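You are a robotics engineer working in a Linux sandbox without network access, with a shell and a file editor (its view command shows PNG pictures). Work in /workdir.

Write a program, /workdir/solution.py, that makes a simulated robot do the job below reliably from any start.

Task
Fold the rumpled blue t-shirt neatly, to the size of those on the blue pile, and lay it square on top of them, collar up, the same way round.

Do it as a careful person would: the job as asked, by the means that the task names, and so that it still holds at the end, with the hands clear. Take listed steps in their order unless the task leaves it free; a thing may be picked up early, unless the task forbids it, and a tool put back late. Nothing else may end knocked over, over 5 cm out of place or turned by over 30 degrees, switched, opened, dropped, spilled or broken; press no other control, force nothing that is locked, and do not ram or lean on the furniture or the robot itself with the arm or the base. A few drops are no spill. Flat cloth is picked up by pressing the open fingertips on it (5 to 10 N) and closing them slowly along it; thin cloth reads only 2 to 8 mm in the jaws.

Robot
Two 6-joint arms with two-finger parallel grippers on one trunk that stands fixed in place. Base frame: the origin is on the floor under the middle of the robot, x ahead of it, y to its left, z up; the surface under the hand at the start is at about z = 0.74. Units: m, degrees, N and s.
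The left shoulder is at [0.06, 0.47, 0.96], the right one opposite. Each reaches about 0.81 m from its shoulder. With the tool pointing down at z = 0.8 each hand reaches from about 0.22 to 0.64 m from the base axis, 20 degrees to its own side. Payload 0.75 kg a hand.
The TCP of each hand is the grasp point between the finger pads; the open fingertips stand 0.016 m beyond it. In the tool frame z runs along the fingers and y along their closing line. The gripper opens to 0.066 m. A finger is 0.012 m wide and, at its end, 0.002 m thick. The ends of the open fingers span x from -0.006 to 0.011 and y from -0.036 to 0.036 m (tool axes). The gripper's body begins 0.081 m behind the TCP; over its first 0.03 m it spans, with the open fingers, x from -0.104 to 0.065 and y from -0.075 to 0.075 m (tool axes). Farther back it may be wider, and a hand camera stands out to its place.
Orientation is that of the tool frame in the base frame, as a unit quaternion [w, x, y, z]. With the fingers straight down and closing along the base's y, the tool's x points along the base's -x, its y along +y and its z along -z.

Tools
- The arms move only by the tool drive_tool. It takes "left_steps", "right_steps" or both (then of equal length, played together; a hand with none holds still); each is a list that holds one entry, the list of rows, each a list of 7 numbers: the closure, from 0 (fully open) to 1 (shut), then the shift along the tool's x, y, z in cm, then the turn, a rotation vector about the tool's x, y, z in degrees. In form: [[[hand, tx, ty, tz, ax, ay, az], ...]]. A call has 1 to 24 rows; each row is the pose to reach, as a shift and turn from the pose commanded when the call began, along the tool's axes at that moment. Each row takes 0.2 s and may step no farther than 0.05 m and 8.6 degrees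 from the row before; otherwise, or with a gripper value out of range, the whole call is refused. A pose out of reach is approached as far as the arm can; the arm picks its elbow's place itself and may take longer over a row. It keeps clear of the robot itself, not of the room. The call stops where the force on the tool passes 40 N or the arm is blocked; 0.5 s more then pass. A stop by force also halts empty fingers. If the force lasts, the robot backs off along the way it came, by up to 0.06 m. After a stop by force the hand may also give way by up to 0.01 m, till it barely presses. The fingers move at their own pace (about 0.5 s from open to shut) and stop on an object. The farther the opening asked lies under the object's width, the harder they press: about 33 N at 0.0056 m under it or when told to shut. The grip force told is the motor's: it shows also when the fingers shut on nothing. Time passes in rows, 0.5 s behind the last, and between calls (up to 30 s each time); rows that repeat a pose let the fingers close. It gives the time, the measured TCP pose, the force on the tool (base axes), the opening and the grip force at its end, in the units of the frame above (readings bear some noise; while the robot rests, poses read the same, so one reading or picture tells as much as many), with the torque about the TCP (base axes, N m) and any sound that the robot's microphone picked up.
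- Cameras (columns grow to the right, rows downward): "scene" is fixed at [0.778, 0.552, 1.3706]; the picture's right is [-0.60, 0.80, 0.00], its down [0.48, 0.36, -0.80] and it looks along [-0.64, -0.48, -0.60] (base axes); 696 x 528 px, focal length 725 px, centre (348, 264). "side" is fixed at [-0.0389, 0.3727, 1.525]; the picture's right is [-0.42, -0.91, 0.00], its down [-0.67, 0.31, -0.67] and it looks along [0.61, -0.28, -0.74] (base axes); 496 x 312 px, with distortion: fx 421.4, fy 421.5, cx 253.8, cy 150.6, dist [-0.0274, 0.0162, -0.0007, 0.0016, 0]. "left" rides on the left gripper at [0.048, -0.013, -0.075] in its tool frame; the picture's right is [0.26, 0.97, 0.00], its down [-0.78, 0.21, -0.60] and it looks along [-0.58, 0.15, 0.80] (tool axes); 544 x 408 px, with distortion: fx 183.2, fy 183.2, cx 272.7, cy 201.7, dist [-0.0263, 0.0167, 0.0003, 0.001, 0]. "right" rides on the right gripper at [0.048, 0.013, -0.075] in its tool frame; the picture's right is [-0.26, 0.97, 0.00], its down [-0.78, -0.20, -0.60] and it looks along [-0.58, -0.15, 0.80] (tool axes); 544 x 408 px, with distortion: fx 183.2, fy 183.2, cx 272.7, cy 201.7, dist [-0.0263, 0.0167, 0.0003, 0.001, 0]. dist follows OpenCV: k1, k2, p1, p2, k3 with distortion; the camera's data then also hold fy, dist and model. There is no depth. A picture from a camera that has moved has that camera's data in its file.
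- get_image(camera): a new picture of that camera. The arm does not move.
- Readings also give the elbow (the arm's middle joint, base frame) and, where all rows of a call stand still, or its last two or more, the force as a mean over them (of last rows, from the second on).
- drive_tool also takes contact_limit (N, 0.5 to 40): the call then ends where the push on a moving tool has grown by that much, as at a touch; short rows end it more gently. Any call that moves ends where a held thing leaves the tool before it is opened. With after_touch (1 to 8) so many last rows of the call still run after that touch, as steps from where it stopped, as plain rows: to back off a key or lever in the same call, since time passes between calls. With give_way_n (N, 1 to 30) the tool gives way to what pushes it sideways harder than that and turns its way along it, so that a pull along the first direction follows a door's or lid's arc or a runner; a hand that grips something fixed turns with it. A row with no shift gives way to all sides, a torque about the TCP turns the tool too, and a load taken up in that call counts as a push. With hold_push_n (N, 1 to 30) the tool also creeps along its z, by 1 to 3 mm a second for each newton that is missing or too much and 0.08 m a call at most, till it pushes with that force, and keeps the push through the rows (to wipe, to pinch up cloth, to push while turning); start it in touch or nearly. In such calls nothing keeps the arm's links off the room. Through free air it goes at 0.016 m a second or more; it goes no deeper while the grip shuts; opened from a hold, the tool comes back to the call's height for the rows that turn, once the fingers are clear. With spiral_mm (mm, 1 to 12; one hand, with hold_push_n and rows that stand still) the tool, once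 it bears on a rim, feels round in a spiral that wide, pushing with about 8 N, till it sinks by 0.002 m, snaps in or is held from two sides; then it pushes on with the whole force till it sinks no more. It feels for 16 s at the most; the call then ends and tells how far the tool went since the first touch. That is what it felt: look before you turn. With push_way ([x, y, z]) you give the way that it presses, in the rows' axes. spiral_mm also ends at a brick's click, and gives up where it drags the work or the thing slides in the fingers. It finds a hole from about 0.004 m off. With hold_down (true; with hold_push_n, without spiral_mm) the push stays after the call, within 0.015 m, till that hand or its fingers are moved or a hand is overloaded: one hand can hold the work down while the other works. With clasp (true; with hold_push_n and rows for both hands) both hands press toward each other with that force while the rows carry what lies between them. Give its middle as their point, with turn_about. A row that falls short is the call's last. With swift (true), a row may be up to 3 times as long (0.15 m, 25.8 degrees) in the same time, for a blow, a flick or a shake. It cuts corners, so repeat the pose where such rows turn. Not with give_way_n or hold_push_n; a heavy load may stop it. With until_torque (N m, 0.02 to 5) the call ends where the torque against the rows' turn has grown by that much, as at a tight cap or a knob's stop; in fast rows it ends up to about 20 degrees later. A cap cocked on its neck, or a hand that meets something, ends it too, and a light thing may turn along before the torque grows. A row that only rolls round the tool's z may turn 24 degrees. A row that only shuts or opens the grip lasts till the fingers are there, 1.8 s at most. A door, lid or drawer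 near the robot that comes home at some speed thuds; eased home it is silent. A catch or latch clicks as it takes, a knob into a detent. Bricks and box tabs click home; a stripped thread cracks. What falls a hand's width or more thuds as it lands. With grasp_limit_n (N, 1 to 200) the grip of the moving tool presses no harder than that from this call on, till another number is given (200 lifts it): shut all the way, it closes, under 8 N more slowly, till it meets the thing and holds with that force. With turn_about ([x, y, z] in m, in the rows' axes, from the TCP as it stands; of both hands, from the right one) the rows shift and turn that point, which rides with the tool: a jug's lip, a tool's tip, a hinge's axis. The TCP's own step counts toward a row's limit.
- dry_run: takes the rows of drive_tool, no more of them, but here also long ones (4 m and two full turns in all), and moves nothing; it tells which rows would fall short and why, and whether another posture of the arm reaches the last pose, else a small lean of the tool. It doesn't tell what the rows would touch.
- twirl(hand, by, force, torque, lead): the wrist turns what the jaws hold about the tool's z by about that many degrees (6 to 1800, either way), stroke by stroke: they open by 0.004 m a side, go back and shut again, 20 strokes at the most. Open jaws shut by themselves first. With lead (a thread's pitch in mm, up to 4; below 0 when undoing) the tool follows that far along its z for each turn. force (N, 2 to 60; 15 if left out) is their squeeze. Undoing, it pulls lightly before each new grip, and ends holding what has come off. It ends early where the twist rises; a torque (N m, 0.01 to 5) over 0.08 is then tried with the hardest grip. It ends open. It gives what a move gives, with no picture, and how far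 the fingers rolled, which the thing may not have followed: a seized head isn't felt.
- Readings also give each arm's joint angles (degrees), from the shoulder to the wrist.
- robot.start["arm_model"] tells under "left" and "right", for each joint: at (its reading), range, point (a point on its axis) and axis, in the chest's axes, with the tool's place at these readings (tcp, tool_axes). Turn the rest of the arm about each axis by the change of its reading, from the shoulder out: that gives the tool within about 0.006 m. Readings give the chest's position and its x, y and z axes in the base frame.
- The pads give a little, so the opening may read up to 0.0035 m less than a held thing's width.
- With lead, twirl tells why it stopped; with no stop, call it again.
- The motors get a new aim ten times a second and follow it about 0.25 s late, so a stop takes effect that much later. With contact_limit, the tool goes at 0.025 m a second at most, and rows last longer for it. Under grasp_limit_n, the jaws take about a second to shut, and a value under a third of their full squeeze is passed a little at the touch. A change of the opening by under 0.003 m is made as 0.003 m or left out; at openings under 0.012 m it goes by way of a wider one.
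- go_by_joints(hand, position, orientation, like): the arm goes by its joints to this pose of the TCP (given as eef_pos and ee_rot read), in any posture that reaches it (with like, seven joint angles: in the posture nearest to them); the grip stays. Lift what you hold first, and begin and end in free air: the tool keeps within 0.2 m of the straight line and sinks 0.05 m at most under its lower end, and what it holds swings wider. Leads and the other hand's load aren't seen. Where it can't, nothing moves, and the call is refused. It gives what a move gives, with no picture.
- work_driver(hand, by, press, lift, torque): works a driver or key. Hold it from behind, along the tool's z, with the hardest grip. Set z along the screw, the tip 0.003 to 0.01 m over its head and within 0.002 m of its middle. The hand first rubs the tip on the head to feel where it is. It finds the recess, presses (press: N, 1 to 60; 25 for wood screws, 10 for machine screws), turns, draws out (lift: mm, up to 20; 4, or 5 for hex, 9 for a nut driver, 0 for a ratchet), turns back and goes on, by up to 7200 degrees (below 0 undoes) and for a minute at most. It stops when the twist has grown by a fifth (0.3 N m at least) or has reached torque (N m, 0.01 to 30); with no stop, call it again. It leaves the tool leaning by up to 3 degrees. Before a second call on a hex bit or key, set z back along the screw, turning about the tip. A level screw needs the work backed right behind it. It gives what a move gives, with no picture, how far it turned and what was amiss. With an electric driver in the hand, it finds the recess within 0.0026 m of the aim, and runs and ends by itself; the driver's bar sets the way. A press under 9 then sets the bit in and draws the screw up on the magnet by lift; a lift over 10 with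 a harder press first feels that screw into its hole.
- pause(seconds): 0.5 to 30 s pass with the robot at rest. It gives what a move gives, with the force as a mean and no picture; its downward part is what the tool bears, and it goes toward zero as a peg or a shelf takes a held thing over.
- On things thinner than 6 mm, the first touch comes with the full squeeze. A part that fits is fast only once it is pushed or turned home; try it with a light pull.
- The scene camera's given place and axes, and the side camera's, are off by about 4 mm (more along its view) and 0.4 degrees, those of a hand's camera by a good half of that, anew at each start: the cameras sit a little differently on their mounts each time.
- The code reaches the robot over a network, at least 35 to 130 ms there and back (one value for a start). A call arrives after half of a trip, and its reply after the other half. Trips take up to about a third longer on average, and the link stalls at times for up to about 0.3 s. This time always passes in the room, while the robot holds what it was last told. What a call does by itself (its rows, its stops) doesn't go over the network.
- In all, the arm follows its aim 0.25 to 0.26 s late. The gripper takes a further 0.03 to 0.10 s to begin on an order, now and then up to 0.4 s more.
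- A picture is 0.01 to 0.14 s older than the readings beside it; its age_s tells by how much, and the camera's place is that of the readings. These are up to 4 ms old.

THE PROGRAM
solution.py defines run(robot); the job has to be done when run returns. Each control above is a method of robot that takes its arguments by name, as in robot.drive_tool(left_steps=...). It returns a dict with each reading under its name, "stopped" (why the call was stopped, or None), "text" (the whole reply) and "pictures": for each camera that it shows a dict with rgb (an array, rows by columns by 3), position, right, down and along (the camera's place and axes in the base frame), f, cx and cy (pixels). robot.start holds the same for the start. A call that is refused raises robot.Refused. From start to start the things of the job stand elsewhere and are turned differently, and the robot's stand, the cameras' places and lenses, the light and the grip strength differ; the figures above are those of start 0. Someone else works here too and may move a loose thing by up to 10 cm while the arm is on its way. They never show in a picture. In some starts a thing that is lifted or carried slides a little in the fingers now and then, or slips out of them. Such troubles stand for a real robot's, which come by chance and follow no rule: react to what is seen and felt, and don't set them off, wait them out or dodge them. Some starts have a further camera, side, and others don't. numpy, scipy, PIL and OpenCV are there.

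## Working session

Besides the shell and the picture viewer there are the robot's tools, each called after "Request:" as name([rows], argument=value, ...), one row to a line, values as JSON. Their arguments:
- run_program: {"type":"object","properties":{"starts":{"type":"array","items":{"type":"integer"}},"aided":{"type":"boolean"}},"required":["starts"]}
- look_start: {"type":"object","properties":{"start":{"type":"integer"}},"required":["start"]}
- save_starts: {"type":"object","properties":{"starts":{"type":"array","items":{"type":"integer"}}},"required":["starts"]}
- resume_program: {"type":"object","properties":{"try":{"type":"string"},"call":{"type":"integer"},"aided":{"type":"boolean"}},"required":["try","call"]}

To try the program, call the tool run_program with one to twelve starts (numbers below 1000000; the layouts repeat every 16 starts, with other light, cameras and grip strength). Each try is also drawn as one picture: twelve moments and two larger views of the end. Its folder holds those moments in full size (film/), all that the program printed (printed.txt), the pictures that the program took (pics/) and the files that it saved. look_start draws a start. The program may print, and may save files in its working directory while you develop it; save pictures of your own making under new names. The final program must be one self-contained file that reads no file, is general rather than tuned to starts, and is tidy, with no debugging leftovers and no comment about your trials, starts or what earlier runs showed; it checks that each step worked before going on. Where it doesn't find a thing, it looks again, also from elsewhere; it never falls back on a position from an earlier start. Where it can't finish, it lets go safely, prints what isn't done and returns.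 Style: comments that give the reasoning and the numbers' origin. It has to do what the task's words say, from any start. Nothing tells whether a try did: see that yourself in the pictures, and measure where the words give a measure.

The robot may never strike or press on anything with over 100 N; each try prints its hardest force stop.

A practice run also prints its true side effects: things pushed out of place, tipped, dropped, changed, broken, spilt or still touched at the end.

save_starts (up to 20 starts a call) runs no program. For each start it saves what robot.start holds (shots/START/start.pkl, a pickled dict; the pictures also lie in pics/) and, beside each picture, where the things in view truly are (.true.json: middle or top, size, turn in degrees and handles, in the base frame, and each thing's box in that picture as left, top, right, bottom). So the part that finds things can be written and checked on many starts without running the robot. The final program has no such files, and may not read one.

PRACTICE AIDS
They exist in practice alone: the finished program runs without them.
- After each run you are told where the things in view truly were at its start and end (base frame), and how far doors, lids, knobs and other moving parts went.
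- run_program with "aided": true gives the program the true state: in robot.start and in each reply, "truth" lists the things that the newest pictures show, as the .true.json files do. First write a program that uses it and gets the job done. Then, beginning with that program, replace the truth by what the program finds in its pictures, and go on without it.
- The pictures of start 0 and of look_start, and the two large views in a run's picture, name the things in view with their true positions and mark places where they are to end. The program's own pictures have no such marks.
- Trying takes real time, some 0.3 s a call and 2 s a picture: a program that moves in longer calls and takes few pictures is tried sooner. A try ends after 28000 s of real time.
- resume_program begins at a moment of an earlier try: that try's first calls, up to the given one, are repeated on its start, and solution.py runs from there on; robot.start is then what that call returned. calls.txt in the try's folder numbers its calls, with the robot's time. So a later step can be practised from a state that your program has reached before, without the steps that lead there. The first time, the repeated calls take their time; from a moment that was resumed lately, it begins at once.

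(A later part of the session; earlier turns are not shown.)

```bash
cd /workdir; cat src/c_see.py
```

```text
# ------------------------------------------------------------------------------------------------ seeing

class View:
    """A hand camera's picture, sorted into cloth, print and what the fingers hide.

    The hand truly points some degrees from where it is read. `error` is that turn about the TCP; it stays
    nearly the same in the axes of the wrist (the tool without its roll), so one look helps the next.
    """

    def __init__(self, picture, hand, tip, axes, wrist_error):
        self.hand = hand
        self.place = np.array(picture['position'], float)
        self.axes = np.array([picture['right'], picture['down'], picture['along']], float).T
        self.lens = np.array([[picture['f'], 0, picture['cx']],
                              [0, picture.get('fy', picture['f']), picture['cy']], [0, 0, 1]], float)
        self.dist = np.array(picture.get('dist', [0] * 5), float)
        self.pivot = tip - TIP * axes[:, 2]
        forward = np.cross([*unit(bearing(hand, tip - HAND * axes[:, 2]) + 90), 0], axes[:, 2])
        forward /= np.linalg.norm(forward)
        self.wrist = np.array([forward, np.cross(axes[:, 2], forward), axes[:, 2]]).T
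        self.error = self.wrist @ wrist_error
        self.rgb = cv2.GaussianBlur(picture['rgb'].astype(np.float32), (0, 0), 0.8) + 1
        self.sort_pixels()

    def pose(self, error=None):
        fix = turn(self.error if error is None else error)
        return self.pivot + fix @ (self.place - self.pivot), fix @ self.axes

    def rays(self, pixels):
        flat = cv2.undistortPoints(np.array(pixels, np.float64).reshape(-1, 1, 2), self.lens, self.dist)[:, 0]
        return raised(flat, 1.0)

    def on_table(self, rays):
        place, axes = self.pose()
        way = rays @ axes.T
        return place[:2] + way[:, :2] * ((TABLE_Z - place[2]) / np.minimum(way[:, 2], -1e-3))[:, None]

    def project(self, points):
        """Pixels by OpenCV's lens model; points far outside the field of view land off the picture."""
        place, axes = self.pose()
        local = (points - place) @ axes
        x, y = (local[..., i] / np.maximum(local[..., 2], 1e-6) for i in (0, 1))
        r2 = np.minimum(x * x + y * y, 5)
        k1, k2, p1, p2, k3 = self.dist
        k = 1 + r2 * (k1 + r2 * (k2 + r2 * k3))
        u = (x * k + 2 * p1 * x * y + p2 * (r2 + 2 * x * x)) * self.lens[0, 0] + self.lens[0, 2]
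        v = (y * k + p1 * (r2 + 2 * y * y) + 2 * p2 * x * y) * self.lens[1, 1] + self.lens[1, 2]
        return np.where((r2 < 5)[..., None], np.stack([u, v], -1), -99).astype(np.float32)

    def sample(self, image, points):
        return cv2.remap(image.astype(np.float32), self.project(points), None, cv2.INTER_LINEAR)

    def sort_pixels(self):
        # The white table gives the camera's brightness and colour cast.
        seen = self.sample(self.rgb, raised(GRID[100:375:5, 95:595:5], TABLE_Z)).reshape(-1, 3)
        seen = seen[seen.min(1) > 0.5] if (seen.min(1) > 0.5).any() else self.rgb.reshape(-1, 3)
        level = seen.min(1)
        white = np.median(seen[level >= 0.85 * np.percentile(level, 95)], 0)
        red, green, blue = np.moveaxis(self.rgb / white, -1, 0)
        self.light = (red + green + blue) / 3
        self.blueness = (blue - red) / (blue + red)     # 0 on the table, about 0.3 on the shirts
        self.print = (self.blueness < -0.15) & (green > 0.6)
        # The black fingers rise from the picture's lower edge to a wedge about its middle.
        dark = ndimage.binary_opening((blue < 0.42) & ((self.blueness < 0.22) | (blue < 0.2)), np.ones((5, 5)))
        v, u = np.indices(red.shape)
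        side, down = np.abs(u - self.lens[0, 2]) / self.lens[0, 0], (v - self.lens[1, 2]) / self.lens[1, 1]
        dark &= down > np.maximum(-0.32 + 0.2 * side, 2.0 * (side - 0.95))
        self.hidden = ndimage.binary_dilation(np.maximum.accumulate(dark, 0), iterations=4)
        self.cloth = ((self.blueness > 0.15) | self.print) & ~self.hidden

    def rim_pixels(self):
        """Sub-pixel points where the plain table top ends, and the directions in which it gets brighter."""
        level = np.log(cv2.GaussianBlur(self.light, (0, 0), 1.0))
        du, dv = (cv2.Sobel(level, cv2.CV_32F, *order) / 8 for order in ((1, 0), (0, 1)))
        slope = np.hypot(du, dv)
        taken = ndimage.binary_dilation(self.cloth, iterations=4) | self.hidden
        plain = (np.abs(self.blueness) < 0.08) & (self.light > 0.6) & ~taken
        bright = slope[plain & (self.light > 0.85)]
        grain = max(0.008, 3.5 * np.median(bright)) if len(bright) else 0.008
        labels, _ = ndimage.label(ndimage.binary_opening(plain & (slope < grain), np.ones((3, 3))))
        u, v = self.project(raised(GRID[140:350:5, 120:570:5], TABLE_Z)).reshape(-1, 2).astype(int).T
        inside = (u >= 0) & (v >= 0) & (u < level.shape[1]) & (v < level.shape[0])
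        votes = np.bincount(labels[v[inside], u[inside]], minlength=1)
        top = np.isin(labels, [label for label in np.nonzero(votes >= 8)[0] if label])
        v, u = np.nonzero((slope > grain) & ~taken & ndimage.binary_dilation(top, iterations=7))
        pixels, here = np.c_[u, v].astype(float), slope[v, u]
        inward = np.c_[du[v, u], dv[v, u]] / here[:, None]

        def at(image, steps):
            return ndimage.map_coordinates(image, (pixels + steps * inward)[:, ::-1].T, order=1)
        ahead, behind = at(slope, 1), at(slope, -1)
        keep = (here > ahead) & (here >= behind) & (np.maximum(at(top * 1.0, 5), at(top * 1.0, 8)) > 0.5)
        peak = 0.5 * (ahead - behind) / np.maximum(2 * here - ahead - behind, 1e-9)
        return (pixels + inward * peak[:, None])[keep], inward[keep]

    def table_edges(self):
        """Rays to each straight edge of the table that shows: {(base axis, outward sign): rays}."""
        pixels, inward = self.rim_pixels()
        if len(pixels) < 30:
            return {}
        rays = self.rays(pixels)
        spots = self.on_table(rays)
        normals = spin(self.on_table(self.rays(pixels + spin(inward, 90))) - spots, 90)
        normals *= (np.sign(np.sum(normals * (spots - self.on_table(self.rays(pixels + inward))), 1))
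                    / (np.linalg.norm(normals, axis=1) + 1e-9))[:, None]
        edges, chance = {}, np.random.default_rng(0)
        for axis, sign, low, high in ((0, -1, 0.1, 0.42), (0, 1, 0.72, 1.3), (1, -1, -0.95, -0.35), (1, 1, 0.45, 1.0)):
            chosen = rays[(sign * normals[:, axis] > 0.9) & (spots[:, axis] > low) & (spots[:, axis] < high)]
            if len(chosen) >= 30:       # the line through two of them that most others lie on
                lines = np.cross(*chosen[chance.integers(len(chosen), size=(2, 300))])
                lines /= np.linalg.norm(lines[:, :2], axis=1)[:, None] + 1e-12
                near = (np.abs(lines @ chosen.T) * self.lens[0, 0] < 0.8) & (np.abs(lines).sum(1) > 0.5)[:, None]
                best = near[np.argmax(near.sum(1))]
                if best.sum() >= 30:
                    edges[axis, sign] = chosen[best]
        return edges


def calibrate(views, table, doubt):
    """Turns the views, by about `doubt` degrees, so that the table's edges come out square and in one place.

    `table` holds the edges' coordinates; those that it lacks are found along the way.
    """
    edges = [view.table_edges() for view in views]
    pairs = [(index, side) for index, found in enumerate(edges) for side in found]
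    new = sorted({side for _, side in pairs} - set(table))
    prior = np.concatenate([view.error for view in views])

    def misfit(values, index, side):
        """Pixels between the edge as seen and as it should show."""
        where = table[side] if side in table else values[len(prior) + new.index(side)]
        place, axes = views[index].pose(values[3 * index:3 * index + 3])
        line = np.cross([where, where, TABLE_Z] - place, np.eye(3)[1 - side[0]]) @ axes
        return edges[index][side][::3] @ line / np.linalg.norm(line[:2]) * views[index].lens[0, 0]

    def misfits(values):
        return np.concatenate([(values[:len(prior)] - prior) / doubt] + [misfit(values, *pair) for pair in pairs])

    first = np.r_[prior, [np.median(np.concatenate([view.on_table(found[side])[:, side[0]]
                                                    for view, found in zip(views, edges) if side in found]))
                          for side in new]]
    while True:
        values = least_squares(misfits, first, loss='soft_l1').x
        spread = [np.sqrt(np.mean(misfit(values, *pair) ** 2)) for pair in pairs]
        if max(spread, default=0) < 3:
            break
        pairs.pop(int(np.argmax(spread)))       # that line was something else in the room
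    for index, view in enumerate(views):
        view.error = values[3 * index:3 * index + 3]
    table.update(zip(new, values[len(prior):]))


class Plan:
    """The table from above, true for things at height z.

    `cloth` and `print` are +1 on these, -1 beside them and 0 where no view shows the table.
    """

    def __init__(self, views, z, table):
        points, total, weight = raised(GRID, z), 0, 1e-9
        for view in views:
            seen = view.sample(np.dstack([view.cloth, view.print, ~view.hidden]), points)
            way = points - view.pose()[0]
            # Steep views count most, as a wrong height or tilt shifts them least.
            share = (way[..., 2] ** 2 / np.sum(way ** 2, -1)) ** 3
            share *= np.minimum(ndimage.distance_transform_edt(seen[..., 2] > 0.99) / 10, 1)
            total, weight = total + share[..., None] * (2 * seen[..., :2] - 1), weight + share
        # Blue things beyond the table are none of the job; cloth may hang a little over the near edges.
        inside = ((GRID > [table[0, -1] - 0.02, table[1, -1] - 0.03]) & (GRID < [table[0, 1] - 0.03, table[1, 1]])).all(-1)
        self.cloth, self.print = np.moveaxis(total * (inside / weight)[..., None], -1, 0)


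def read(field, points):
    return ndimage.map_coordinates(field, np.moveaxis((points - GRID_ORIGIN) / CELL, -1, 0), order=1).astype(np.float32)


def window(field, frame, low, high):
    """The field in a frame's own axes, between two corners given in cells."""
    return read(field, frame.at(*CELL * np.mgrid[low[0]:high[0] + 1, low[1]:high[1] + 1]))


def locate(field, line, guess, reach, swing, depth=0.016):
    """Fits an outline, the thing on its left, within `reach` and `swing` of a guess.

    Gives the frame and the score: 1 if the field is +1 for `depth` inside the line and -1 as far outside.
    """
    low, high = np.floor((line.min(0) - depth) / CELL).astype(int), np.ceil((line.max(0) + depth) / CELL).astype(int)
    cells = CELL * np.moveaxis(np.mgrid[low[0]:high[0] + 1, low[1]:high[1] + 1], 0, -1)
    pattern, nearest = np.zeros(cells.shape[:2], np.float32), np.full(cells.shape[:2], depth)
    for start, end in zip(line, line[1:]):
        along, across = np.moveaxis(Frame(start, heading(end - start)).own(cells), -1, 0)
        beside = (along >= 0) & (along <= np.linalg.norm(end - start)) & (np.abs(across) < nearest)
        pattern[beside], nearest[beside] = np.clip(across[beside] / CELL, -1, 1), np.abs(across[beside])

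    def best(frame, margin):
        scores = cv2.matchTemplate(window(field, frame, low - margin, high + margin), pattern, cv2.TM_CCORR)
        cell = np.unravel_index(np.argmax(scores), scores.shape)
        return Frame(frame.at(*CELL * (np.array(cell) - margin)), frame.angle), scores.max() / np.abs(pattern).sum()

    frame, _ = max((best(Frame(guess.origin, guess.angle + angle), round(reach / CELL))
                    for angle in np.linspace(-swing, swing, swing + 1)), key=lambda found: found[1])
    return max((best(Frame(frame.origin, frame.angle + angle), 5) for angle in np.linspace(-2, 2, 9)),
               key=lambda found: found[1])


def drift(plan, close, spot):
    """The shift that takes the plan round a spot to where a close view shows it, and how well they then agree."""
    radius, margin = np.array([45, 45]), 15     # cells: 9 cm are compared, at shifts of up to 3 cm
    near = np.exp(-np.sum((CELL * np.mgrid[-45:46, -45:46]) ** 2, 0) / (2 * 0.035 ** 2))
    seen = window(close.cloth, Frame(spot, 0), -radius, radius) * near.astype(np.float32)
    expected = window(plan.cloth, Frame(spot, 0), -radius - margin, radius + margin)
    agreement = 1 + (cv2.matchTemplate(expected, seen, cv2.TM_CCORR)
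                     - cv2.matchTemplate(np.abs(expected), np.abs(seen), cv2.TM_CCORR)) / (np.abs(seen).sum() + 1e-9)
    shifts = -CELL * np.moveaxis(np.mgrid[-margin:margin + 1, -margin:margin + 1], 0, -1)
    # Along a straight edge all shifts agree alike; a small toll on their length picks the shortest.
    cell = np.unravel_index(np.argmax(agreement - 40 * np.sum(shifts ** 2, -1)), agreement.shape)
    return shifts[cell], agreement[cell]


def patches(mask):
    """The connected parts of a mask that are large enough for a shirt, largest first."""
    labels, _ = ndimage.label(ndimage.binary_fill_holes(ndimage.binary_opening(mask, iterations=2)))
    areas = np.bincount(labels.ravel()) * CELL ** 2
    return [labels == label for label in np.argsort(-areas) if label and areas[label] > 0.02]


def extreme(points, angle):
    reach = points @ unit(angle)
    return points[reach > reach.max() - 0.002].mean(0)


class Eyes:
    """Takes the hand cameras round the table."""

    # Two places for each hand (tip, axes) whose views together hold the whole table and its four edges.
    POSTS = {'left': [([0.36, 0.33, 1.13], tool(-15)), ([0.45, 0.30, 1.20], tool(-15, 20, 0))],
             'right': [([0.36, -0.14, 1.10], tool(15, 5, 50)), ([0.45, -0.14, 1.18], tool(15, 24, 25))]}

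    def __init__(self, arms):
        self.arms = arms
        self.table = {}
        self.wrist_error = {hand: np.zeros(3) for hand in SIDE}

    def view(self, hand):
        picture = self.arms.robot.get_image(camera=hand)['pictures'][hand]
        return View(picture, hand, *self.arms.pose(hand), self.wrist_error[hand])

    def survey(self, posts=None):
        """Views from each post in turn. The fingers are shut, as they then hide least."""
        posts, arms, views = posts or self.POSTS, self.arms, []
        for stage in zip(*posts.values()):
            # Each hand first rises clear of what lies on the table.
            arms.move({hand: [Way(np.maximum(arms.aim[hand][0], [-1, -1, TABLE_Z + 0.14])), Way(tip, axes, 0)]
                       for hand, (tip, axes) in zip(posts, stage)})
            for hand in posts:
                arms.anchor(hand)
            views += [self.view(hand) for hand in posts]
        known = len(self.table) == 4
        calibrate(views, self.table, 0.7 if known else 3.0)
        if len(self.table) < 4:
            raise Setback("the table's edges were not all seen")
        if not known:
            self.wrist_error = {hand: np.mean([view.wrist.T @ view.error for view in views if view.hand == hand], 0)
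                                for hand in SIDE}
        return views

    def plan(self, views, z):
        return Plan(views, z, self.table)
```

```bash
cd /workdir; cat dev/e11.py; cat dev/feat.py
```

```text
def release(b, away):
    b.move(name='release', n=1, **{h: [(None, None, 0.6), (b.cmd[h][0] + [*away[h], 0.09], None, 0.6)] for h in away})


def survey(b, table):
    views = b.look()
    if 'MOCK' not in globals():
        calibrate(views, table)
    return views


def shirt_mask(views, table, pile, z):
    x, y = grid()
    own = spin(np.stack([x, y], -1) - pile.centre, -pile.angle)
    clear = (np.abs(own) > [0.19, 0.152]).any(-1)
    return patches((mosaic(views, z) * on_table(table) > 0.5) & clear)[0]


def spread_out(b, table, marks, P):
    yaw, hem, lobe, cuff = marks
    x0 = table[0, -1]
    spot = hem - 0.002 * unit(yaw) - 0.006 * unit(yaw + 90)
    b.pinch(left=(spot, yaw, 0.05), right=(lobe + P['along'] * (cuff - lobe), yaw - 10, 0.05))
    pl, pr = b.pose('left')[0], b.pose('right')[0]
    yr = 0.0
    b.move(left=[(pl + [0, 0, 0.1], yaw), ([0.38, yr + 0.53, 1.05], 0), ([0.33, yr + 0.53, 1.34], 0), ([x0 - 0.03, yr + 0.58, 1.34], 0)],
           right=[(pr + [0, 0, 0.1], yaw - 10), ([0.38, yr, 1.07], 0), ([0.33, yr, 1.37], 0), ([x0 - 0.03, yr, 1.37], 0)])
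    yl = yr + 0.575
    xm = 0.06 + np.sqrt(0.78 ** 2 - (yr + 0.47) ** 2)
    neck = x0 + 0.31
    zr = 0.917 + (neck - xm + 0.247) / 0.79
    hem = min(neck + 0.23, 0.775)
    say('neck', neck, 'xm', xm, 'zr', zr)
    b.move(left=[([x0 - 0.03, yl, 1.09], 0), ([x0 + 0.18, yl, 0.93], 0), ([hem - 0.07, yl, 0.85], 0)],
           right=[([x0 - 0.03, yr, 1.12], 0), ([x0 + 0.2, yr, max(0.97, zr - 0.02)], 0), ([xm - 0.015, yr, zr], 0)])
    b.move(step=0.03, left=([hem, yl - 0.01, 0.775], 0), right=([xm - 0.005, yr, 0.95], 0))
    release(b, {'left': [-0.01, 0.02]})


def near_shoulder(b, table, pile, P):
    views = []
    for tip, R in (([0.40, 0.33, 1.13], ori(-15)), ([0.36, 0.16, 1.08], ori(-30, 5))):
        b.move(name='look', left=[([*b.cmd['left'][0][:2], max(0.9, b.cmd['left'][0][2])], None, 1), (tip, R, 1)])
        views.append(View(b.pic('left')[0], b.last['left_eef_pos']))
    b.pic('scene')
    if 'MOCK' in globals():
        return np.array([table[0, -1] + 0.07, -0.01]), 0
    calibrate(views, table)
    rim = outline(shirt_mask(views, table, pile, 0.744))
    rim = rim[rim[:, 0] < table[0, -1] + 0.22]
    end = rim[:, 1].max()
    side = border(rim, unit(90), unit(180), end - 0.36, end - 0.05)
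    yaw = np.degrees(np.arctan(side[0]))
    origin = np.array([-side[1], 0])
    own = spin(rim - origin, -yaw)
    for depth in np.arange(0.25 - P['uL'], 0.12, 0.005):
        spot = origin + spin(np.array([depth, own[np.abs(own[:, 0] - depth) < 0.004, 1].min() + 0.01]), yaw)
        if spot[0] > max(0.27, table[0, -1] + 0.018):
            break
    say('shoulder', spot, yaw, 'u', 0.25 - depth)
    P['uL'] = 0.25 - depth
    return spot, yaw


def fold_in_half(b, table, spot, yaw, P):
    x0 = table[0, -1]
    b.pinch(left=(spot, yaw + 15, 0.045))
    yc = 0.185
    wide = {'left': yc + P['uL'], 'right': yc - P['uR']}
    fold = x0 + 0.06
    hang, upper = 0.60, P['upper']
    hem = fold + hang - upper - 0.035
    H = hang + 0.04
    b.move(left=[([*spot, 0.82], yaw), ([0.28, 0.10, 1.10], -30), ([0.36, wide['left'] - 0.08, 1.33], -65), ([0.50, wide['left'], ZT + H], -90)],
           right=[(None, None), ([0.60, -0.03, 1.15], -30), ([0.54, wide['right'] + 0.02, 1.33], -65), ([0.50, wide['right'], ZT + H], -90)])

    def run(poses, **k):
        b.move(**{h: [([x, wide[h], ZT + z], -90) for x, z in poses] for h in SH}, **k)
    run([(hem - 0.01, H)], step=0.015)
    b.pic('scene')
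    run([(hem - 0.045, hang - 0.03), (fold - 0.035, upper + 0.02)], step=0.03)
    b.pic('scene')
    run([(fold - 0.035, upper - 0.005), (fold + 0.1, upper - 0.08), (fold + upper - 0.06, 0.09), (fold + upper, 0.025)], step=0.03)
    say('half: fold', fold, 'hem', hem, 'upper', upper, 'yc', yc)
    release(b, {h: [0.02, 0] for h in SH})
    b.move(**{h: ([0.45, wide[h], 1.0], -30) for h in SH})


class Pack:
    def __init__(self, mask):
        self.rim = rim = outline(mask)
        near = rim[rim[:, 0] < rim[:, 0].min() + 0.09]
        line = border(near, unit(90), unit(180), near[:, 1].min() + 0.04, near[:, 1].max() - 0.04)
        self.yaw = np.degrees(np.arctan(line[0]))
        self.origin = np.array([-line[1], 0])
        self.own = own = spin(rim - self.origin, -self.yaw)
        band = own[np.abs(own[:, 0] - 0.04) < 0.015, 1]
        self.right, self.left = band.min(), band.max()
        self.middle = (self.left + self.right) / 2
        self.length = own[np.abs(own[:, 1] - self.middle) < 0.12, 0].max()
        say('pack', round(self.yaw, 1), self.at(0, self.right).round(3), self.at(0, self.left).round(3), 'width', round(self.left - self.right, 3), 'length', round(self.length, 3))

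    def at(self, up, left):
        return self.origin + spin(np.array([up, left]), self.yaw)

    def foot(self, left):
        return self.own[np.abs(self.own[:, 1] - left) < 0.008, 0].min()


def see_pack(b, table, pile, fake_x):
    if 'MOCK' in globals():
        b.look()
        return Pack(fake((fake_x + 0.178, 0.17), 0, 0.5, 0.355))
    return Pack(shirt_mask(survey(b, table), table, pile, 0.746))


def shake_out(b, table, K, P):
    side = {'left': 1, 'right': -1}
    spots = {h: K.at(K.foot(K.middle + 0.21 * side[h]) + P['delta'], K.middle + 0.21 * side[h]) for h in SH}
    b.pinch(**{h: (spots[h], K.yaw - 90 * side[h], P['gap']) for h in SH})
    foot = max(0.28, table[0, -1] + 0.012)
    yc = 0.16
    mid = (spots['left'] + spots['right']) / 2

    def pose(h, x, y, z):
        return [x, y + side[h] * (0.21 + P['taut']), ZT + z], -90 * side[h]
    b.move(step=0.035, **{h: [([*spots[h], ZT + 0.05], None), pose(h, mid[0] + 0.12, mid[1], 0.27), pose(h, foot + 0.30, yc, 0.43), pose(h, foot + 0.37, yc, 0.42)] for h in SH})
    b.r.pause(seconds=0.8)
    b.pic('scene', 'side', 'left', 'right')
    b.move(step=0.025, **{h: [pose(h, foot + 0.37, yc, 0.385), pose(h, foot + 0.31, yc, 0.335), pose(h, foot + 0.02, yc, 0.05), pose(h, foot + 0.005, yc, 0.018)] for h in SH})
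    release(b, {h: [0, 0] for h in SH})


def lay_on_pile(b, table, pile, K, P):
    line = K.middle - 0.137
    spot = K.at(0.66 - K.length - P['inside'], line)
    b.pinch(force=P['force'], slow=P['slow'], right=(spot, K.yaw + 28, 0.066))
    b.pic('right')
    foot = K.at(K.foot(line) + 0.008, line)
    b.pinch(left=(foot, ori(K.yaw - 90, 12), 0.045))
    held = {'left': foot, 'right': spot}
    span = np.linalg.norm(foot - spot) + 0.004
    ups = {'left': 0.008 - K.length / 2, 'right': 0.008 - K.length / 2 + span}
    yaws = {'left': -90, 'right': 0}
    pleat = {'left': 0.005, 'right': 0.025}
    top = 0.78
    say('span', span)

    def pose(h, w, z, lean=0):
        way = np.array([max(0.137 - w, 0) * (z < 0.3), -z])
        w, z = [w, z] + pleat[h] * way / np.linalg.norm(way)
        tip = [*pile.at(ups[h], w), top + z]
        return tip, fit(h, tip, ori(pile.angle + yaws[h], lean * (h == 'right'), pile.angle + 90))

    def air(h, x, y, z, psi):
        tip = [*(np.array([x, y]) + (0.5 if h == 'right' else -0.5) * span * unit(psi)), z - pleat[h]]
        return tip, fit(h, tip, ori(psi + yaws[h]))
    mid = (foot + spot) / 2
    b.move(step=0.03, **{h: [([*held[h], 0.79], None), air(h, mid[0], mid[1] + 0.01, 1.03, K.yaw)] for h in SH})
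    b.pic('scene', 'side', 'left', 'right')
    b.move(step=0.03, **{h: [air(h, mid[0], mid[1] + 0.03, 1.15, K.yaw - 10), air(h, 0.42, -0.03, 1.32, -30)] for h in SH})
    w = lambda z: 0.137 - (z - 0.255) + P['lead']
    b.move(step=0.025, turn=5, **{h: [pose(h, w(0.52), 0.545)] for h in SH})
    b.r.pause(seconds=1.0)
    b.pic('scene', 'side', 'left', 'right')
    b.move(step=0.025, **{h: [pose(h, w(0.51), 0.50), pose(h, 0.165, 0.227 + P['lead'] - 0.015)] for h in SH})
    b.pic('scene', 'side', 'left', 'right')
    way = [[(0.11, 0.19, 0), (0.02, 0.10, 10), (-0.07, 0.05, 20)], [(0.10, 0.22, 0), (0.0, 0.14, 10), (-0.08, 0.07, 20)]][P['path']]
    b.move(step=0.025, **{h: [pose(h, *p) for p in way + [(P['end'], 0.025, 30)]] for h in SH})
    b.pic('left', 'right', 'side')
    away = -pile.left
    b.move(name='release', n=[1, 2, 1], **{h: [(None, None, 0.55), (b.cmd[h][0] + [*(0.02 * away), 0.02], None, 0.55), (b.cmd[h][0] + [*(0.02 * away), 0.12], None, 0.55)] for h in SH})
    b.move(left=([0.38, 0.05, 1.02], ori(-40, 10, -40), 1), right=([0.42, -0.3, 1.02], ori(-30), 1))


def run(robot):
    b = Bot(robot)
    L = layout(b.truth)
    n = {1: 0, 10: 1, 12: 2, 13: 3, 4: 4, 0: 5}.get(L, L)
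    P = dict(along=0.25, uL=0.24, uR=(0.285, 0.275)[n % 2], upper=0.27, delta=(0.008, 0.02, 0.008)[n % 3], gap=(0.045, 0.045, 0.03)[n % 3], taut=(0.002, 0.007)[n % 2],
             inside=0.04, force=6, slow=(8, 4)[n % 2], lead=(0.03, 0.045)[n // 3 % 2], path=n % 2, end=-0.132, psi=-68)
    say('layout', L, P)
    table = {}
    mock = 'MOCK' in globals()
    if mock:
        table, looks = MOCK(L)
        views = (b.look(), looks[0])[1]
    else:
        views = survey(b, table)
    home = pile = first_pile(find_pile(views, table))
    say('table', table, 'pile', pile.centre, pile.angle)
    spread_out(b, table, rumpled_marks(shirt_mask(views, table, pile, 0.748)), P)
    fold_in_half(b, table, *near_shoulder(b, table, pile, P), P)
    x0 = table[0, -1]
    K = see_pack(b, table, pile, x0 + 0.06)
    if not 0.24 < K.length < 0.45 or K.left - K.right < 0.42:
        return
    shake_out(b, table, K, P)
    K = see_pack(b, table, pile, max(0.275, x0 + 0.01))
    if not 0.3 < K.length < 0.45 or K.left - K.right < 0.42:
        return
    pile = move_pile(b, table, pile, np.array([0.46 + 0.4 * (x0 - 0.24), -0.31]), P['psi'], -0.09, (0.022, 8))
    if abs(pile.angle - P['psi']) > 20:
        return
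    K = see_pack(b, table, pile, max(0.275, x0 + 0.01))
    lay_on_pile(b, table, pile, K, P)
    say('laid on', pile.centre, pile.angle)
    pile = see_pile(b, table, pile, 0.78)
    b.pic('side', 'scene')
    move_pile(b, table, pile, home.centre, home.angle, 0.3, (0.02, 8), 0.78)
    b.look()


def grid():
    return np.meshgrid(GRID_X, GRID_Y, indexing='ij')


def find_pile(views, table):
    mask = mosaic(views[1::2], 0.768) * on_table(table) > 0.5
    printed = mosaic(views[1::2], 0.768, 'yellow') > 0.5
    return Oblong(max(patches(mask), key=lambda p: (p & printed).sum()), 0)


def find_shirt(views, table, pile, z):
    x, y = grid()
    clear = x * pile.left[0] + y * pile.left[1] > pile.axis + pile.width / 2 + 0.012
    return patches((mosaic(views, z) * on_table(table) > 0.5) & clear)[0]


def rumpled_marks(mask):
    rim = outline(mask)
    along = np.linalg.eigh(np.cov(cells(mask).T))[1][:, 1]
    along *= np.sign(along[1])
    far = np.array([along[1], -along[0]])
    slope = border(rim, along, far, (rim @ along).min() + 0.05, (rim @ along).max() - 0.05)[0]
    yaw = heading(far) - np.degrees(np.arctan(slope)) - 2.2
    return yaw, extreme(rim, unit(yaw + 32)), extreme(rim, unit(yaw - 123)), extreme(rim, unit(yaw - 43))


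class Spread:
    """The shirt face down, far flap folded: u runs away from the robot, v from the hem to the neck."""

    def __init__(self, mask):
        self.rim = rim = outline(mask)
        self.yaw = 0
        for _ in range(3):
            u, v = unit(self.yaw), unit(self.yaw - 90)
            foot = (rim @ v).min()
            side = border(rim, v, -u, foot + 0.04, foot + 0.33)
            near = -np.polyval(side, foot)
            hem = border(rim, u, -v, near + 0.02, near + 0.24)
            self.corner = near * u - np.polyval(hem, near) * v
            self.neck = extreme(rim[(rim - self.corner) @ u < 0.25], unit(self.yaw - 100))
            self.yaw = heading(self.neck - self.corner) + 90 - np.degrees(np.arctan2(0.172, 0.666))
        self.u, self.v = unit(self.yaw), unit(self.yaw - 90)
        self.origin = self.corner + 0.25 * self.u
        self.own = (rim - self.origin) @ np.array([self.u, self.v]).T
        self.far = border(rim - self.origin, self.v, self.u, 0.04, 0.58)

    def at(self, u, v):
        return self.origin + u * self.u + v * self.v

    def top(self, u):
        return self.own[np.abs(self.own[:, 0] - u) < 0.004, 1].max()
```

```bash
cd /workdir; cat dev/build.sh; cat dev/push.py; echo -------; cat dev/push2.py; echo ------; cat dev/shape.py; echo -----; cat dev/mock.py
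```

```text
cd /workdir/dev; cat lib3.py see.py shape.py feat.py push.py push2.py $1 > ../solution.py


HALF = np.array([0.183, 0.143])
GYRATION = 0.121


def spin(vectors, degrees):
    c, s = np.cos(np.radians(degrees)), np.sin(np.radians(degrees))
    return np.stack([c * vectors[..., 0] - s * vectors[..., 1], s * vectors[..., 0] + c * vectors[..., 1]], -1)


def slide(centre, angle, spot, normal, length):
    """Pose of the pile after a push at `spot` along `normal` (its own axes) has moved its middle by `length`."""
    turned = np.degrees(length * (spot[..., 0] * normal[..., 1] - spot[..., 1] * normal[..., 0]) / GYRATION ** 2)
    chord = length * np.sinc(turned / 360)
    return centre + spin(normal, angle + turned / 2) * chord[..., None], angle + turned


def plan_pushes(centre, angle, goal, goal_angle, table, left_limit):
    faces = [((s, -side * HALF[1]), (0, side)) for side in (1, -1) for s in np.linspace(-0.13, 0.10, 9)]
    faces += [((-end * HALF[0], s), (end, 0)) for end in (1, -1) for s in np.linspace(-0.09, 0.09, 7)]
    lengths = np.r_[0, np.arange(0.01, 0.15, 0.01)]
    spot, normal = (np.repeat(np.array(part, float), len(lengths), 0) for part in zip(*faces))
    length = np.tile(lengths, len(faces))
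    corners = np.array([[0.15, 0.137], [0.15, -0.137], [-0.177, 0.137], [-0.177, -0.137]])
    centres, angles, costs, plans = np.array([centre]), np.array([angle]), np.zeros(1), np.zeros((1, 0), int)
    for _ in range(3):
        total = costs[:, None] + 0.05 * length + 0.007 * (length > 0)
        for share in (0, 0.5, 1):
            c, a = slide(centres[:, None], angles[:, None], spot, normal, share * length)
            tip = c + spin(spot - 0.02 * normal, a)
            over = [np.linalg.norm(tip - SH['right'][:2], axis=-1) - 0.655, 0.285 - tip[..., 0], tip[..., 1] + 0.03 - left_limit]
            if share:
                rim = c[..., None, :] + spin(corners, a[..., None])
                over += [rim[..., 1].max(-1) - left_limit, 0.225 - rim[..., 0].min(-1), table[1, -1] - 0.05 - rim[..., 1].min(-1)]
            total = total + np.maximum(over, 0).sum(0) * (length > 0)
        miss = np.hypot(np.linalg.norm(c - goal, axis=-1), 0.12 * np.radians(a - goal_angle))
        rank = np.where((length > 0) | (np.arange(len(length)) == 0), total + miss, 9)
        i, j = np.unravel_index(np.argsort(rank, axis=None)[:400], rank.shape)
        centres, angles, costs, plans = c[i, j], a[i, j], total[i, j], np.c_[plans[i], j]
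    return [(spot[i], normal[i], length[i]) for i in plans[0] if length[i]]


def push(b, centre, angle, spot, normal, length):
    way = heading(normal)
    flip = 180 * round((azim('right', centre + spin(spot, angle)) - angle - way - 0.5 * (slide(centre, angle, spot, normal, length)[1] - angle)) / 180)

    def pose(share, back, z):
        c, a = slide(centre, angle, spot, normal, share * length)
        tip = [*(c + spin(spot - back * normal, a)), z]
        lean = 15 * np.clip((tip[0] - 0.28) / 0.06, 0, 1) if unit(a + way)[0] > 0.3 else 15
        return tip, fit('right', tip, ori(a + way + flip, lean, a + way), 4), 0
    b.move(name='push over', step=[0.045, 0.045, 0.02], right=[([*b.cmd['right'][0][:2], max(0.9, b.cmd['right'][0][2])], None, 0), pose(0, 0.035, 0.88), pose(0, 0.035, 0.765)])
    off = b.pose('right')[0][2] - 0.765
    z = 0.75 - np.clip(off, -0.01, 0.015)
    b.move(name='push', step=0.015, turn=5, right=[pose(0, 0.035, z)] + [pose(share, 0.008, z) for share in np.linspace(0, 1, 7)])
    b.move(name='push off', step=0.03, right=[pose(1, 0.035, 0.76), pose(1, 0.04, 0.88)])
    return slide(centre, angle, spot, normal, length)


def see_pile(b, table, guess, left_limit, z=0.768):
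    views = b.look(hands=('right',))
    if 'MOCK' in globals():
        return Oblong(fake(guess[0], guess[1], 0.275, 0.354), guess[1])
    calibrate(views, table)
    mask = (mosaic(views, z) * on_table(table, 0.04) > 0.5) & (grid()[1] < left_limit)
    printed = mosaic(views, z, 'yellow') > 0.5
    return Oblong(max(patches(mask), key=lambda p: (p & printed).sum()), guess[1])


def move_pile(b, table, pile, goal, goal_angle, left_limit, tolerance, z=0.768):
    for _ in range(5):
        miss = np.linalg.norm(pile.centre - goal), abs(pile.angle - goal_angle)
        say('pile at', pile.centre, round(pile.angle, 1), 'size', round(pile.width, 3), round(pile.length, 3), 'goal', goal, goal_angle)
        pushes = plan_pushes(pile.centre, pile.angle, goal, goal_angle, table, left_limit)
        if (miss[0] < tolerance[0] and miss[1] < tolerance[1]) or not pushes:
            break
        guess = push(b, pile.centre, pile.angle, *pushes[0])
        say('pushed', pushes, 'expect', guess)
        pile = see_pile(b, table, guess, left_limit + 0.02, z)
    return pile
-------


class Pile:
    def __init__(self, centre, angle, shape):
        self.centre, self.angle, self.shape = np.array(centre), angle, shape
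        self.up, self.left = unit(angle), unit(angle + 90)

    def at(self, up, left):
        return self.centre + up * self.up + left * self.left


def first_pile(found):
    return Pile(found.centre, found.angle, spin(found.points[::4] - found.centre, -found.angle))


def match_pile(mask, guess):
    edge = mask ^ ndimage.binary_erosion(mask)
    apart = np.minimum(ndimage.distance_transform_edt(~edge) * CELL, 0.012)
    centre, angle = guess.centre, guess.angle
    for reach, swing, n in ((0.1, 20, 29), (0.008, 2, 9)):
        steps = np.linspace(-1, 1, n)
        shifts = np.stack(np.meshgrid(steps, steps), -1).reshape(-1, 1, 2) * reach
        best = []
        for a in angle + swing * steps:
            index = (centre + shifts + spin(guess.shape, a) - [GRID_X[0], GRID_Y[0]]) / CELL
            cost = ndimage.map_coordinates(apart, np.moveaxis(index, -1, 0), order=1, cval=0.012).mean(1)
            best.append((cost.min(), a, centre + shifts[np.argmin(cost), 0]))
        cost, angle, centre = min(best, key=lambda t: t[0])
    say('   match', round(cost * 1000, 1))
    return Pile(centre, angle, guess.shape)


def see_pile(b, table, guess, z=0.768):
    views = b.look(hands=('right',))
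    if 'MOCK' in globals():
        return guess
    calibrate(views, table)
    return match_pile(ndimage.binary_fill_holes(ndimage.binary_opening(mosaic(views, z) * on_table(table, 0.04) > 0.5, iterations=2)), guess)


def move_pile(b, table, pile, goal, goal_angle, left_limit, tolerance, z=0.768):
    for _ in range(6):
        miss = np.linalg.norm(pile.centre - goal), abs(pile.angle - goal_angle)
        say('pile at', pile.centre, round(pile.angle, 1), 'goal', goal, goal_angle)
        pushes = plan_pushes(pile.centre, pile.angle, goal, goal_angle, table, left_limit)
        if (miss[0] < tolerance[0] and miss[1] < tolerance[1]) or not pushes:
            break
        guess = push(b, pile.centre, pile.angle, *pushes[0])
        say('pushed', pushes[0], 'expect', guess)
        pile = see_pile(b, table, Pile(*guess, pile.shape), z)
    return pile
------


def unit(degrees):
    return np.array([np.cos(np.radians(degrees)), np.sin(np.radians(degrees))])


def heading(vector):
    return float(np.degrees(np.arctan2(vector[1], vector[0])))


def cells(mask):
    i, j = np.nonzero(mask)
    return np.c_[GRID_X[i], GRID_Y[j]]


def outline(mask):
    contours, _ = cv2.findContours(mask.astype(np.uint8), cv2.RETR_EXTERNAL, cv2.CHAIN_APPROX_NONE)
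    j, i = max(contours, key=cv2.contourArea)[:, 0].T
    return np.c_[GRID_X[i], GRID_Y[j]]


def patches(mask, least=0.02):
    labels, count = ndimage.label(ndimage.binary_fill_holes(ndimage.binary_opening(mask, iterations=2)))
    sizes = np.bincount(labels.ravel()) * CELL ** 2
    return [labels == i for i in np.argsort(-sizes) if i and sizes[i] > least]


def extreme(points, way):
    reach = points @ way
    return points[reach > reach.max() - 0.002].mean(0)


def border(points, along, out, start, end):
    """Straight line out = slope * along + offset through the outermost points between start and end."""
    a, o = points @ along, points @ out
    steps = np.arange(start, end, 0.005)
    rim = np.array([(s, o[np.abs(a - s) < 0.003].max()) for s in steps if (np.abs(a - s) < 0.003).any()])
    i, j = np.triu_indices(len(rim), len(rim) // 3)
    slope = np.median((rim[j, 1] - rim[i, 1]) / (rim[j, 0] - rim[i, 0]))
    return np.array([slope, np.median(rim[:, 1] - slope * rim[:, 0])])


class Oblong:
    """A folded shirt's outline; `up` points to the collar, `left` to the left of that."""

    def __init__(self, mask, guess):
        self.points = outline(mask)
        self.area = mask.sum() * CELL ** 2
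        angle = cv2.minAreaRect(self.points.astype(np.float32))[2]
        self.angle = guess + (angle - guess + 45) % 90 - 45
        for _ in range(2):
            self.fit()
            self.angle += np.degrees(self.left_edge[0] - self.right_edge[0]) / 2
        self.fit()

    def fit(self):
        self.up, self.left = unit(self.angle), unit(self.angle + 90)
        a, b = self.points @ self.up, self.points @ self.left
        start, end = a.min() + 0.04, a.max() - 0.06
        self.left_edge = border(self.points, self.up, self.left, start, end)
        self.right_edge = border(self.points, self.up, -self.left, start, end)
        self.foot_edge = border(self.points, self.left, -self.up, b.min() + 0.04, b.max() - 0.04)
        half = (start + end) / 2
        left, right = np.polyval(self.left_edge, half), -np.polyval(self.right_edge, half)
        self.width, self.axis = left - right, (left + right) / 2
        self.foot = -np.polyval(self.foot_edge, self.axis)
        self.length = a.max() - self.foot
        self.centre = self.at(self.length / 2, 0)

    def at(self, up, left):
        return (self.foot + up) * self.up + (self.axis + left) * self.left

    def side(self, sign, up):
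        """The point of the left (+1) or right (-1) edge that far from the foot."""
        near = self.points[np.abs(self.points @ self.up - self.foot - up) < 0.012]
        return self.at(up, sign * (near @ self.left * sign).max() - self.axis)


def on_table(table, beyond=0.01):
    x, y = np.meshgrid(GRID_X, GRID_Y, indexing='ij')
    return (x > table[0, -1] - beyond) & (x < table[0, 1] - 0.03) & (y > table[1, -1] - beyond) & (y < table[1, 1] + beyond)
-----
import sys,pickle,json,os,numpy as np
from scipy.spatial.transform import Rotation as Rot
class Refused(Exception): pass
class M:
    Refused=Refused
    def __init__(s,n):
        s.start=pickle.load(open(f'/workdir/shots/{n}/start.pkl','rb')); s.st={k:v for k,v in s.start.items() if k!='pictures'}
        s.truth=[x for c in ('left','right','scene') for x in json.load(open(f'/workdir/shots/{n}/pics/000_{c}.true.json'))['things']]
        s.start['truth']=s.truth; s.t=0
    def rep(s): return dict(s.st,t=round(s.t,1),stopped=None,text='',truth=s.truth)
    def drive_tool(s,**k):
        for h in('left','right'):
            if h+'_steps' not in k: continue
            rows=np.array(k[h+'_steps'][0]); assert len(rows)<=24
            q=s.st[h+'_ee_rot']; R=Rot.from_quat([*q[1:],q[0]]); f=3 if k.get('swift') else 1
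            d=np.diff(np.vstack([np.zeros(3),rows[:,1:4]]),axis=0); assert np.linalg.norm(d,axis=1).max()<=5*f,('step',h,np.linalg.norm(d,axis=1).max())
            rs=Rot.from_rotvec(np.radians(np.vstack([np.zeros(3),rows[:,4:]]))); assert np.degrees((rs[:-1].inv()*rs[1:]).magnitude()).max()<=8.6*f,('turn',h)
            s.st[h+'_eef_pos']=list(np.array(s.st[h+'_eef_pos'])+R.apply(rows[-1,1:4]/100)); q=(R*rs[-1]).as_quat(); s.st[h+'_ee_rot']=[q[3],*q[:3]]
            s.st[h+'_gripper_width']=max(0.003,0.066*(1-rows[-1,0])); n=len(rows)
        s.t+=0.2*n+0.6; return s.rep()
    def go_by_joints(s,hand,position,orientation,**k):
        s.st[hand+'_eef_pos']=position; s.st[hand+'_ee_rot']=orientation; s.t+=2; return s.rep()
    def pause(s,seconds): s.t+=seconds; return s.rep()
    def get_image(s,camera):
        if camera not in s.start['pictures']: raise Refused()
        return dict(s.rep(),pictures={camera:s.start['pictures'][camera]})
EV={}
exec(open('/workdir/dev/ev.py').read().split("if __name__")[0],EV); exec(open('/workdir/dev/shape.py').read(),EV)
def mockdata(L):
    table={}; out=[]
    for g in EV['looks'](f'/workdir/runs/005_start{L}')[:2]:
        V=EV['views_of'](g); EV['calibrate'](V,table); out.append(V)
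    return table,out
def fake(c,a,w,l):
    x,y=np.meshgrid(EV['GRID_X'],EV['GRID_Y'],indexing='ij'); d=np.stack([x-c[0],y-c[1]],-1); u=d@EV['unit'](a); v=d@EV['unit'](a+90)
    return (np.abs(v)<w/2)&(u>-l/2)&(u<l/2-0.4*np.maximum(np.abs(v)-0.075,0))
os.makedirs('/tmp/mock',exist_ok=True); os.chdir('/tmp/mock')
for n in sys.argv[1:] or [0]:
    if os.path.exists('dbg.txt'): os.remove('dbg.txt')
    g={'MOCK':mockdata,'fake':fake}; exec(compile(open('/workdir/solution.py').read(),'solution.py','exec'),g); m=M(n); g['run'](m)
    print(n,'t',round(m.t,1)); print(''.join(l for l in open('dbg.txt') if '!!' in l),end='')
```

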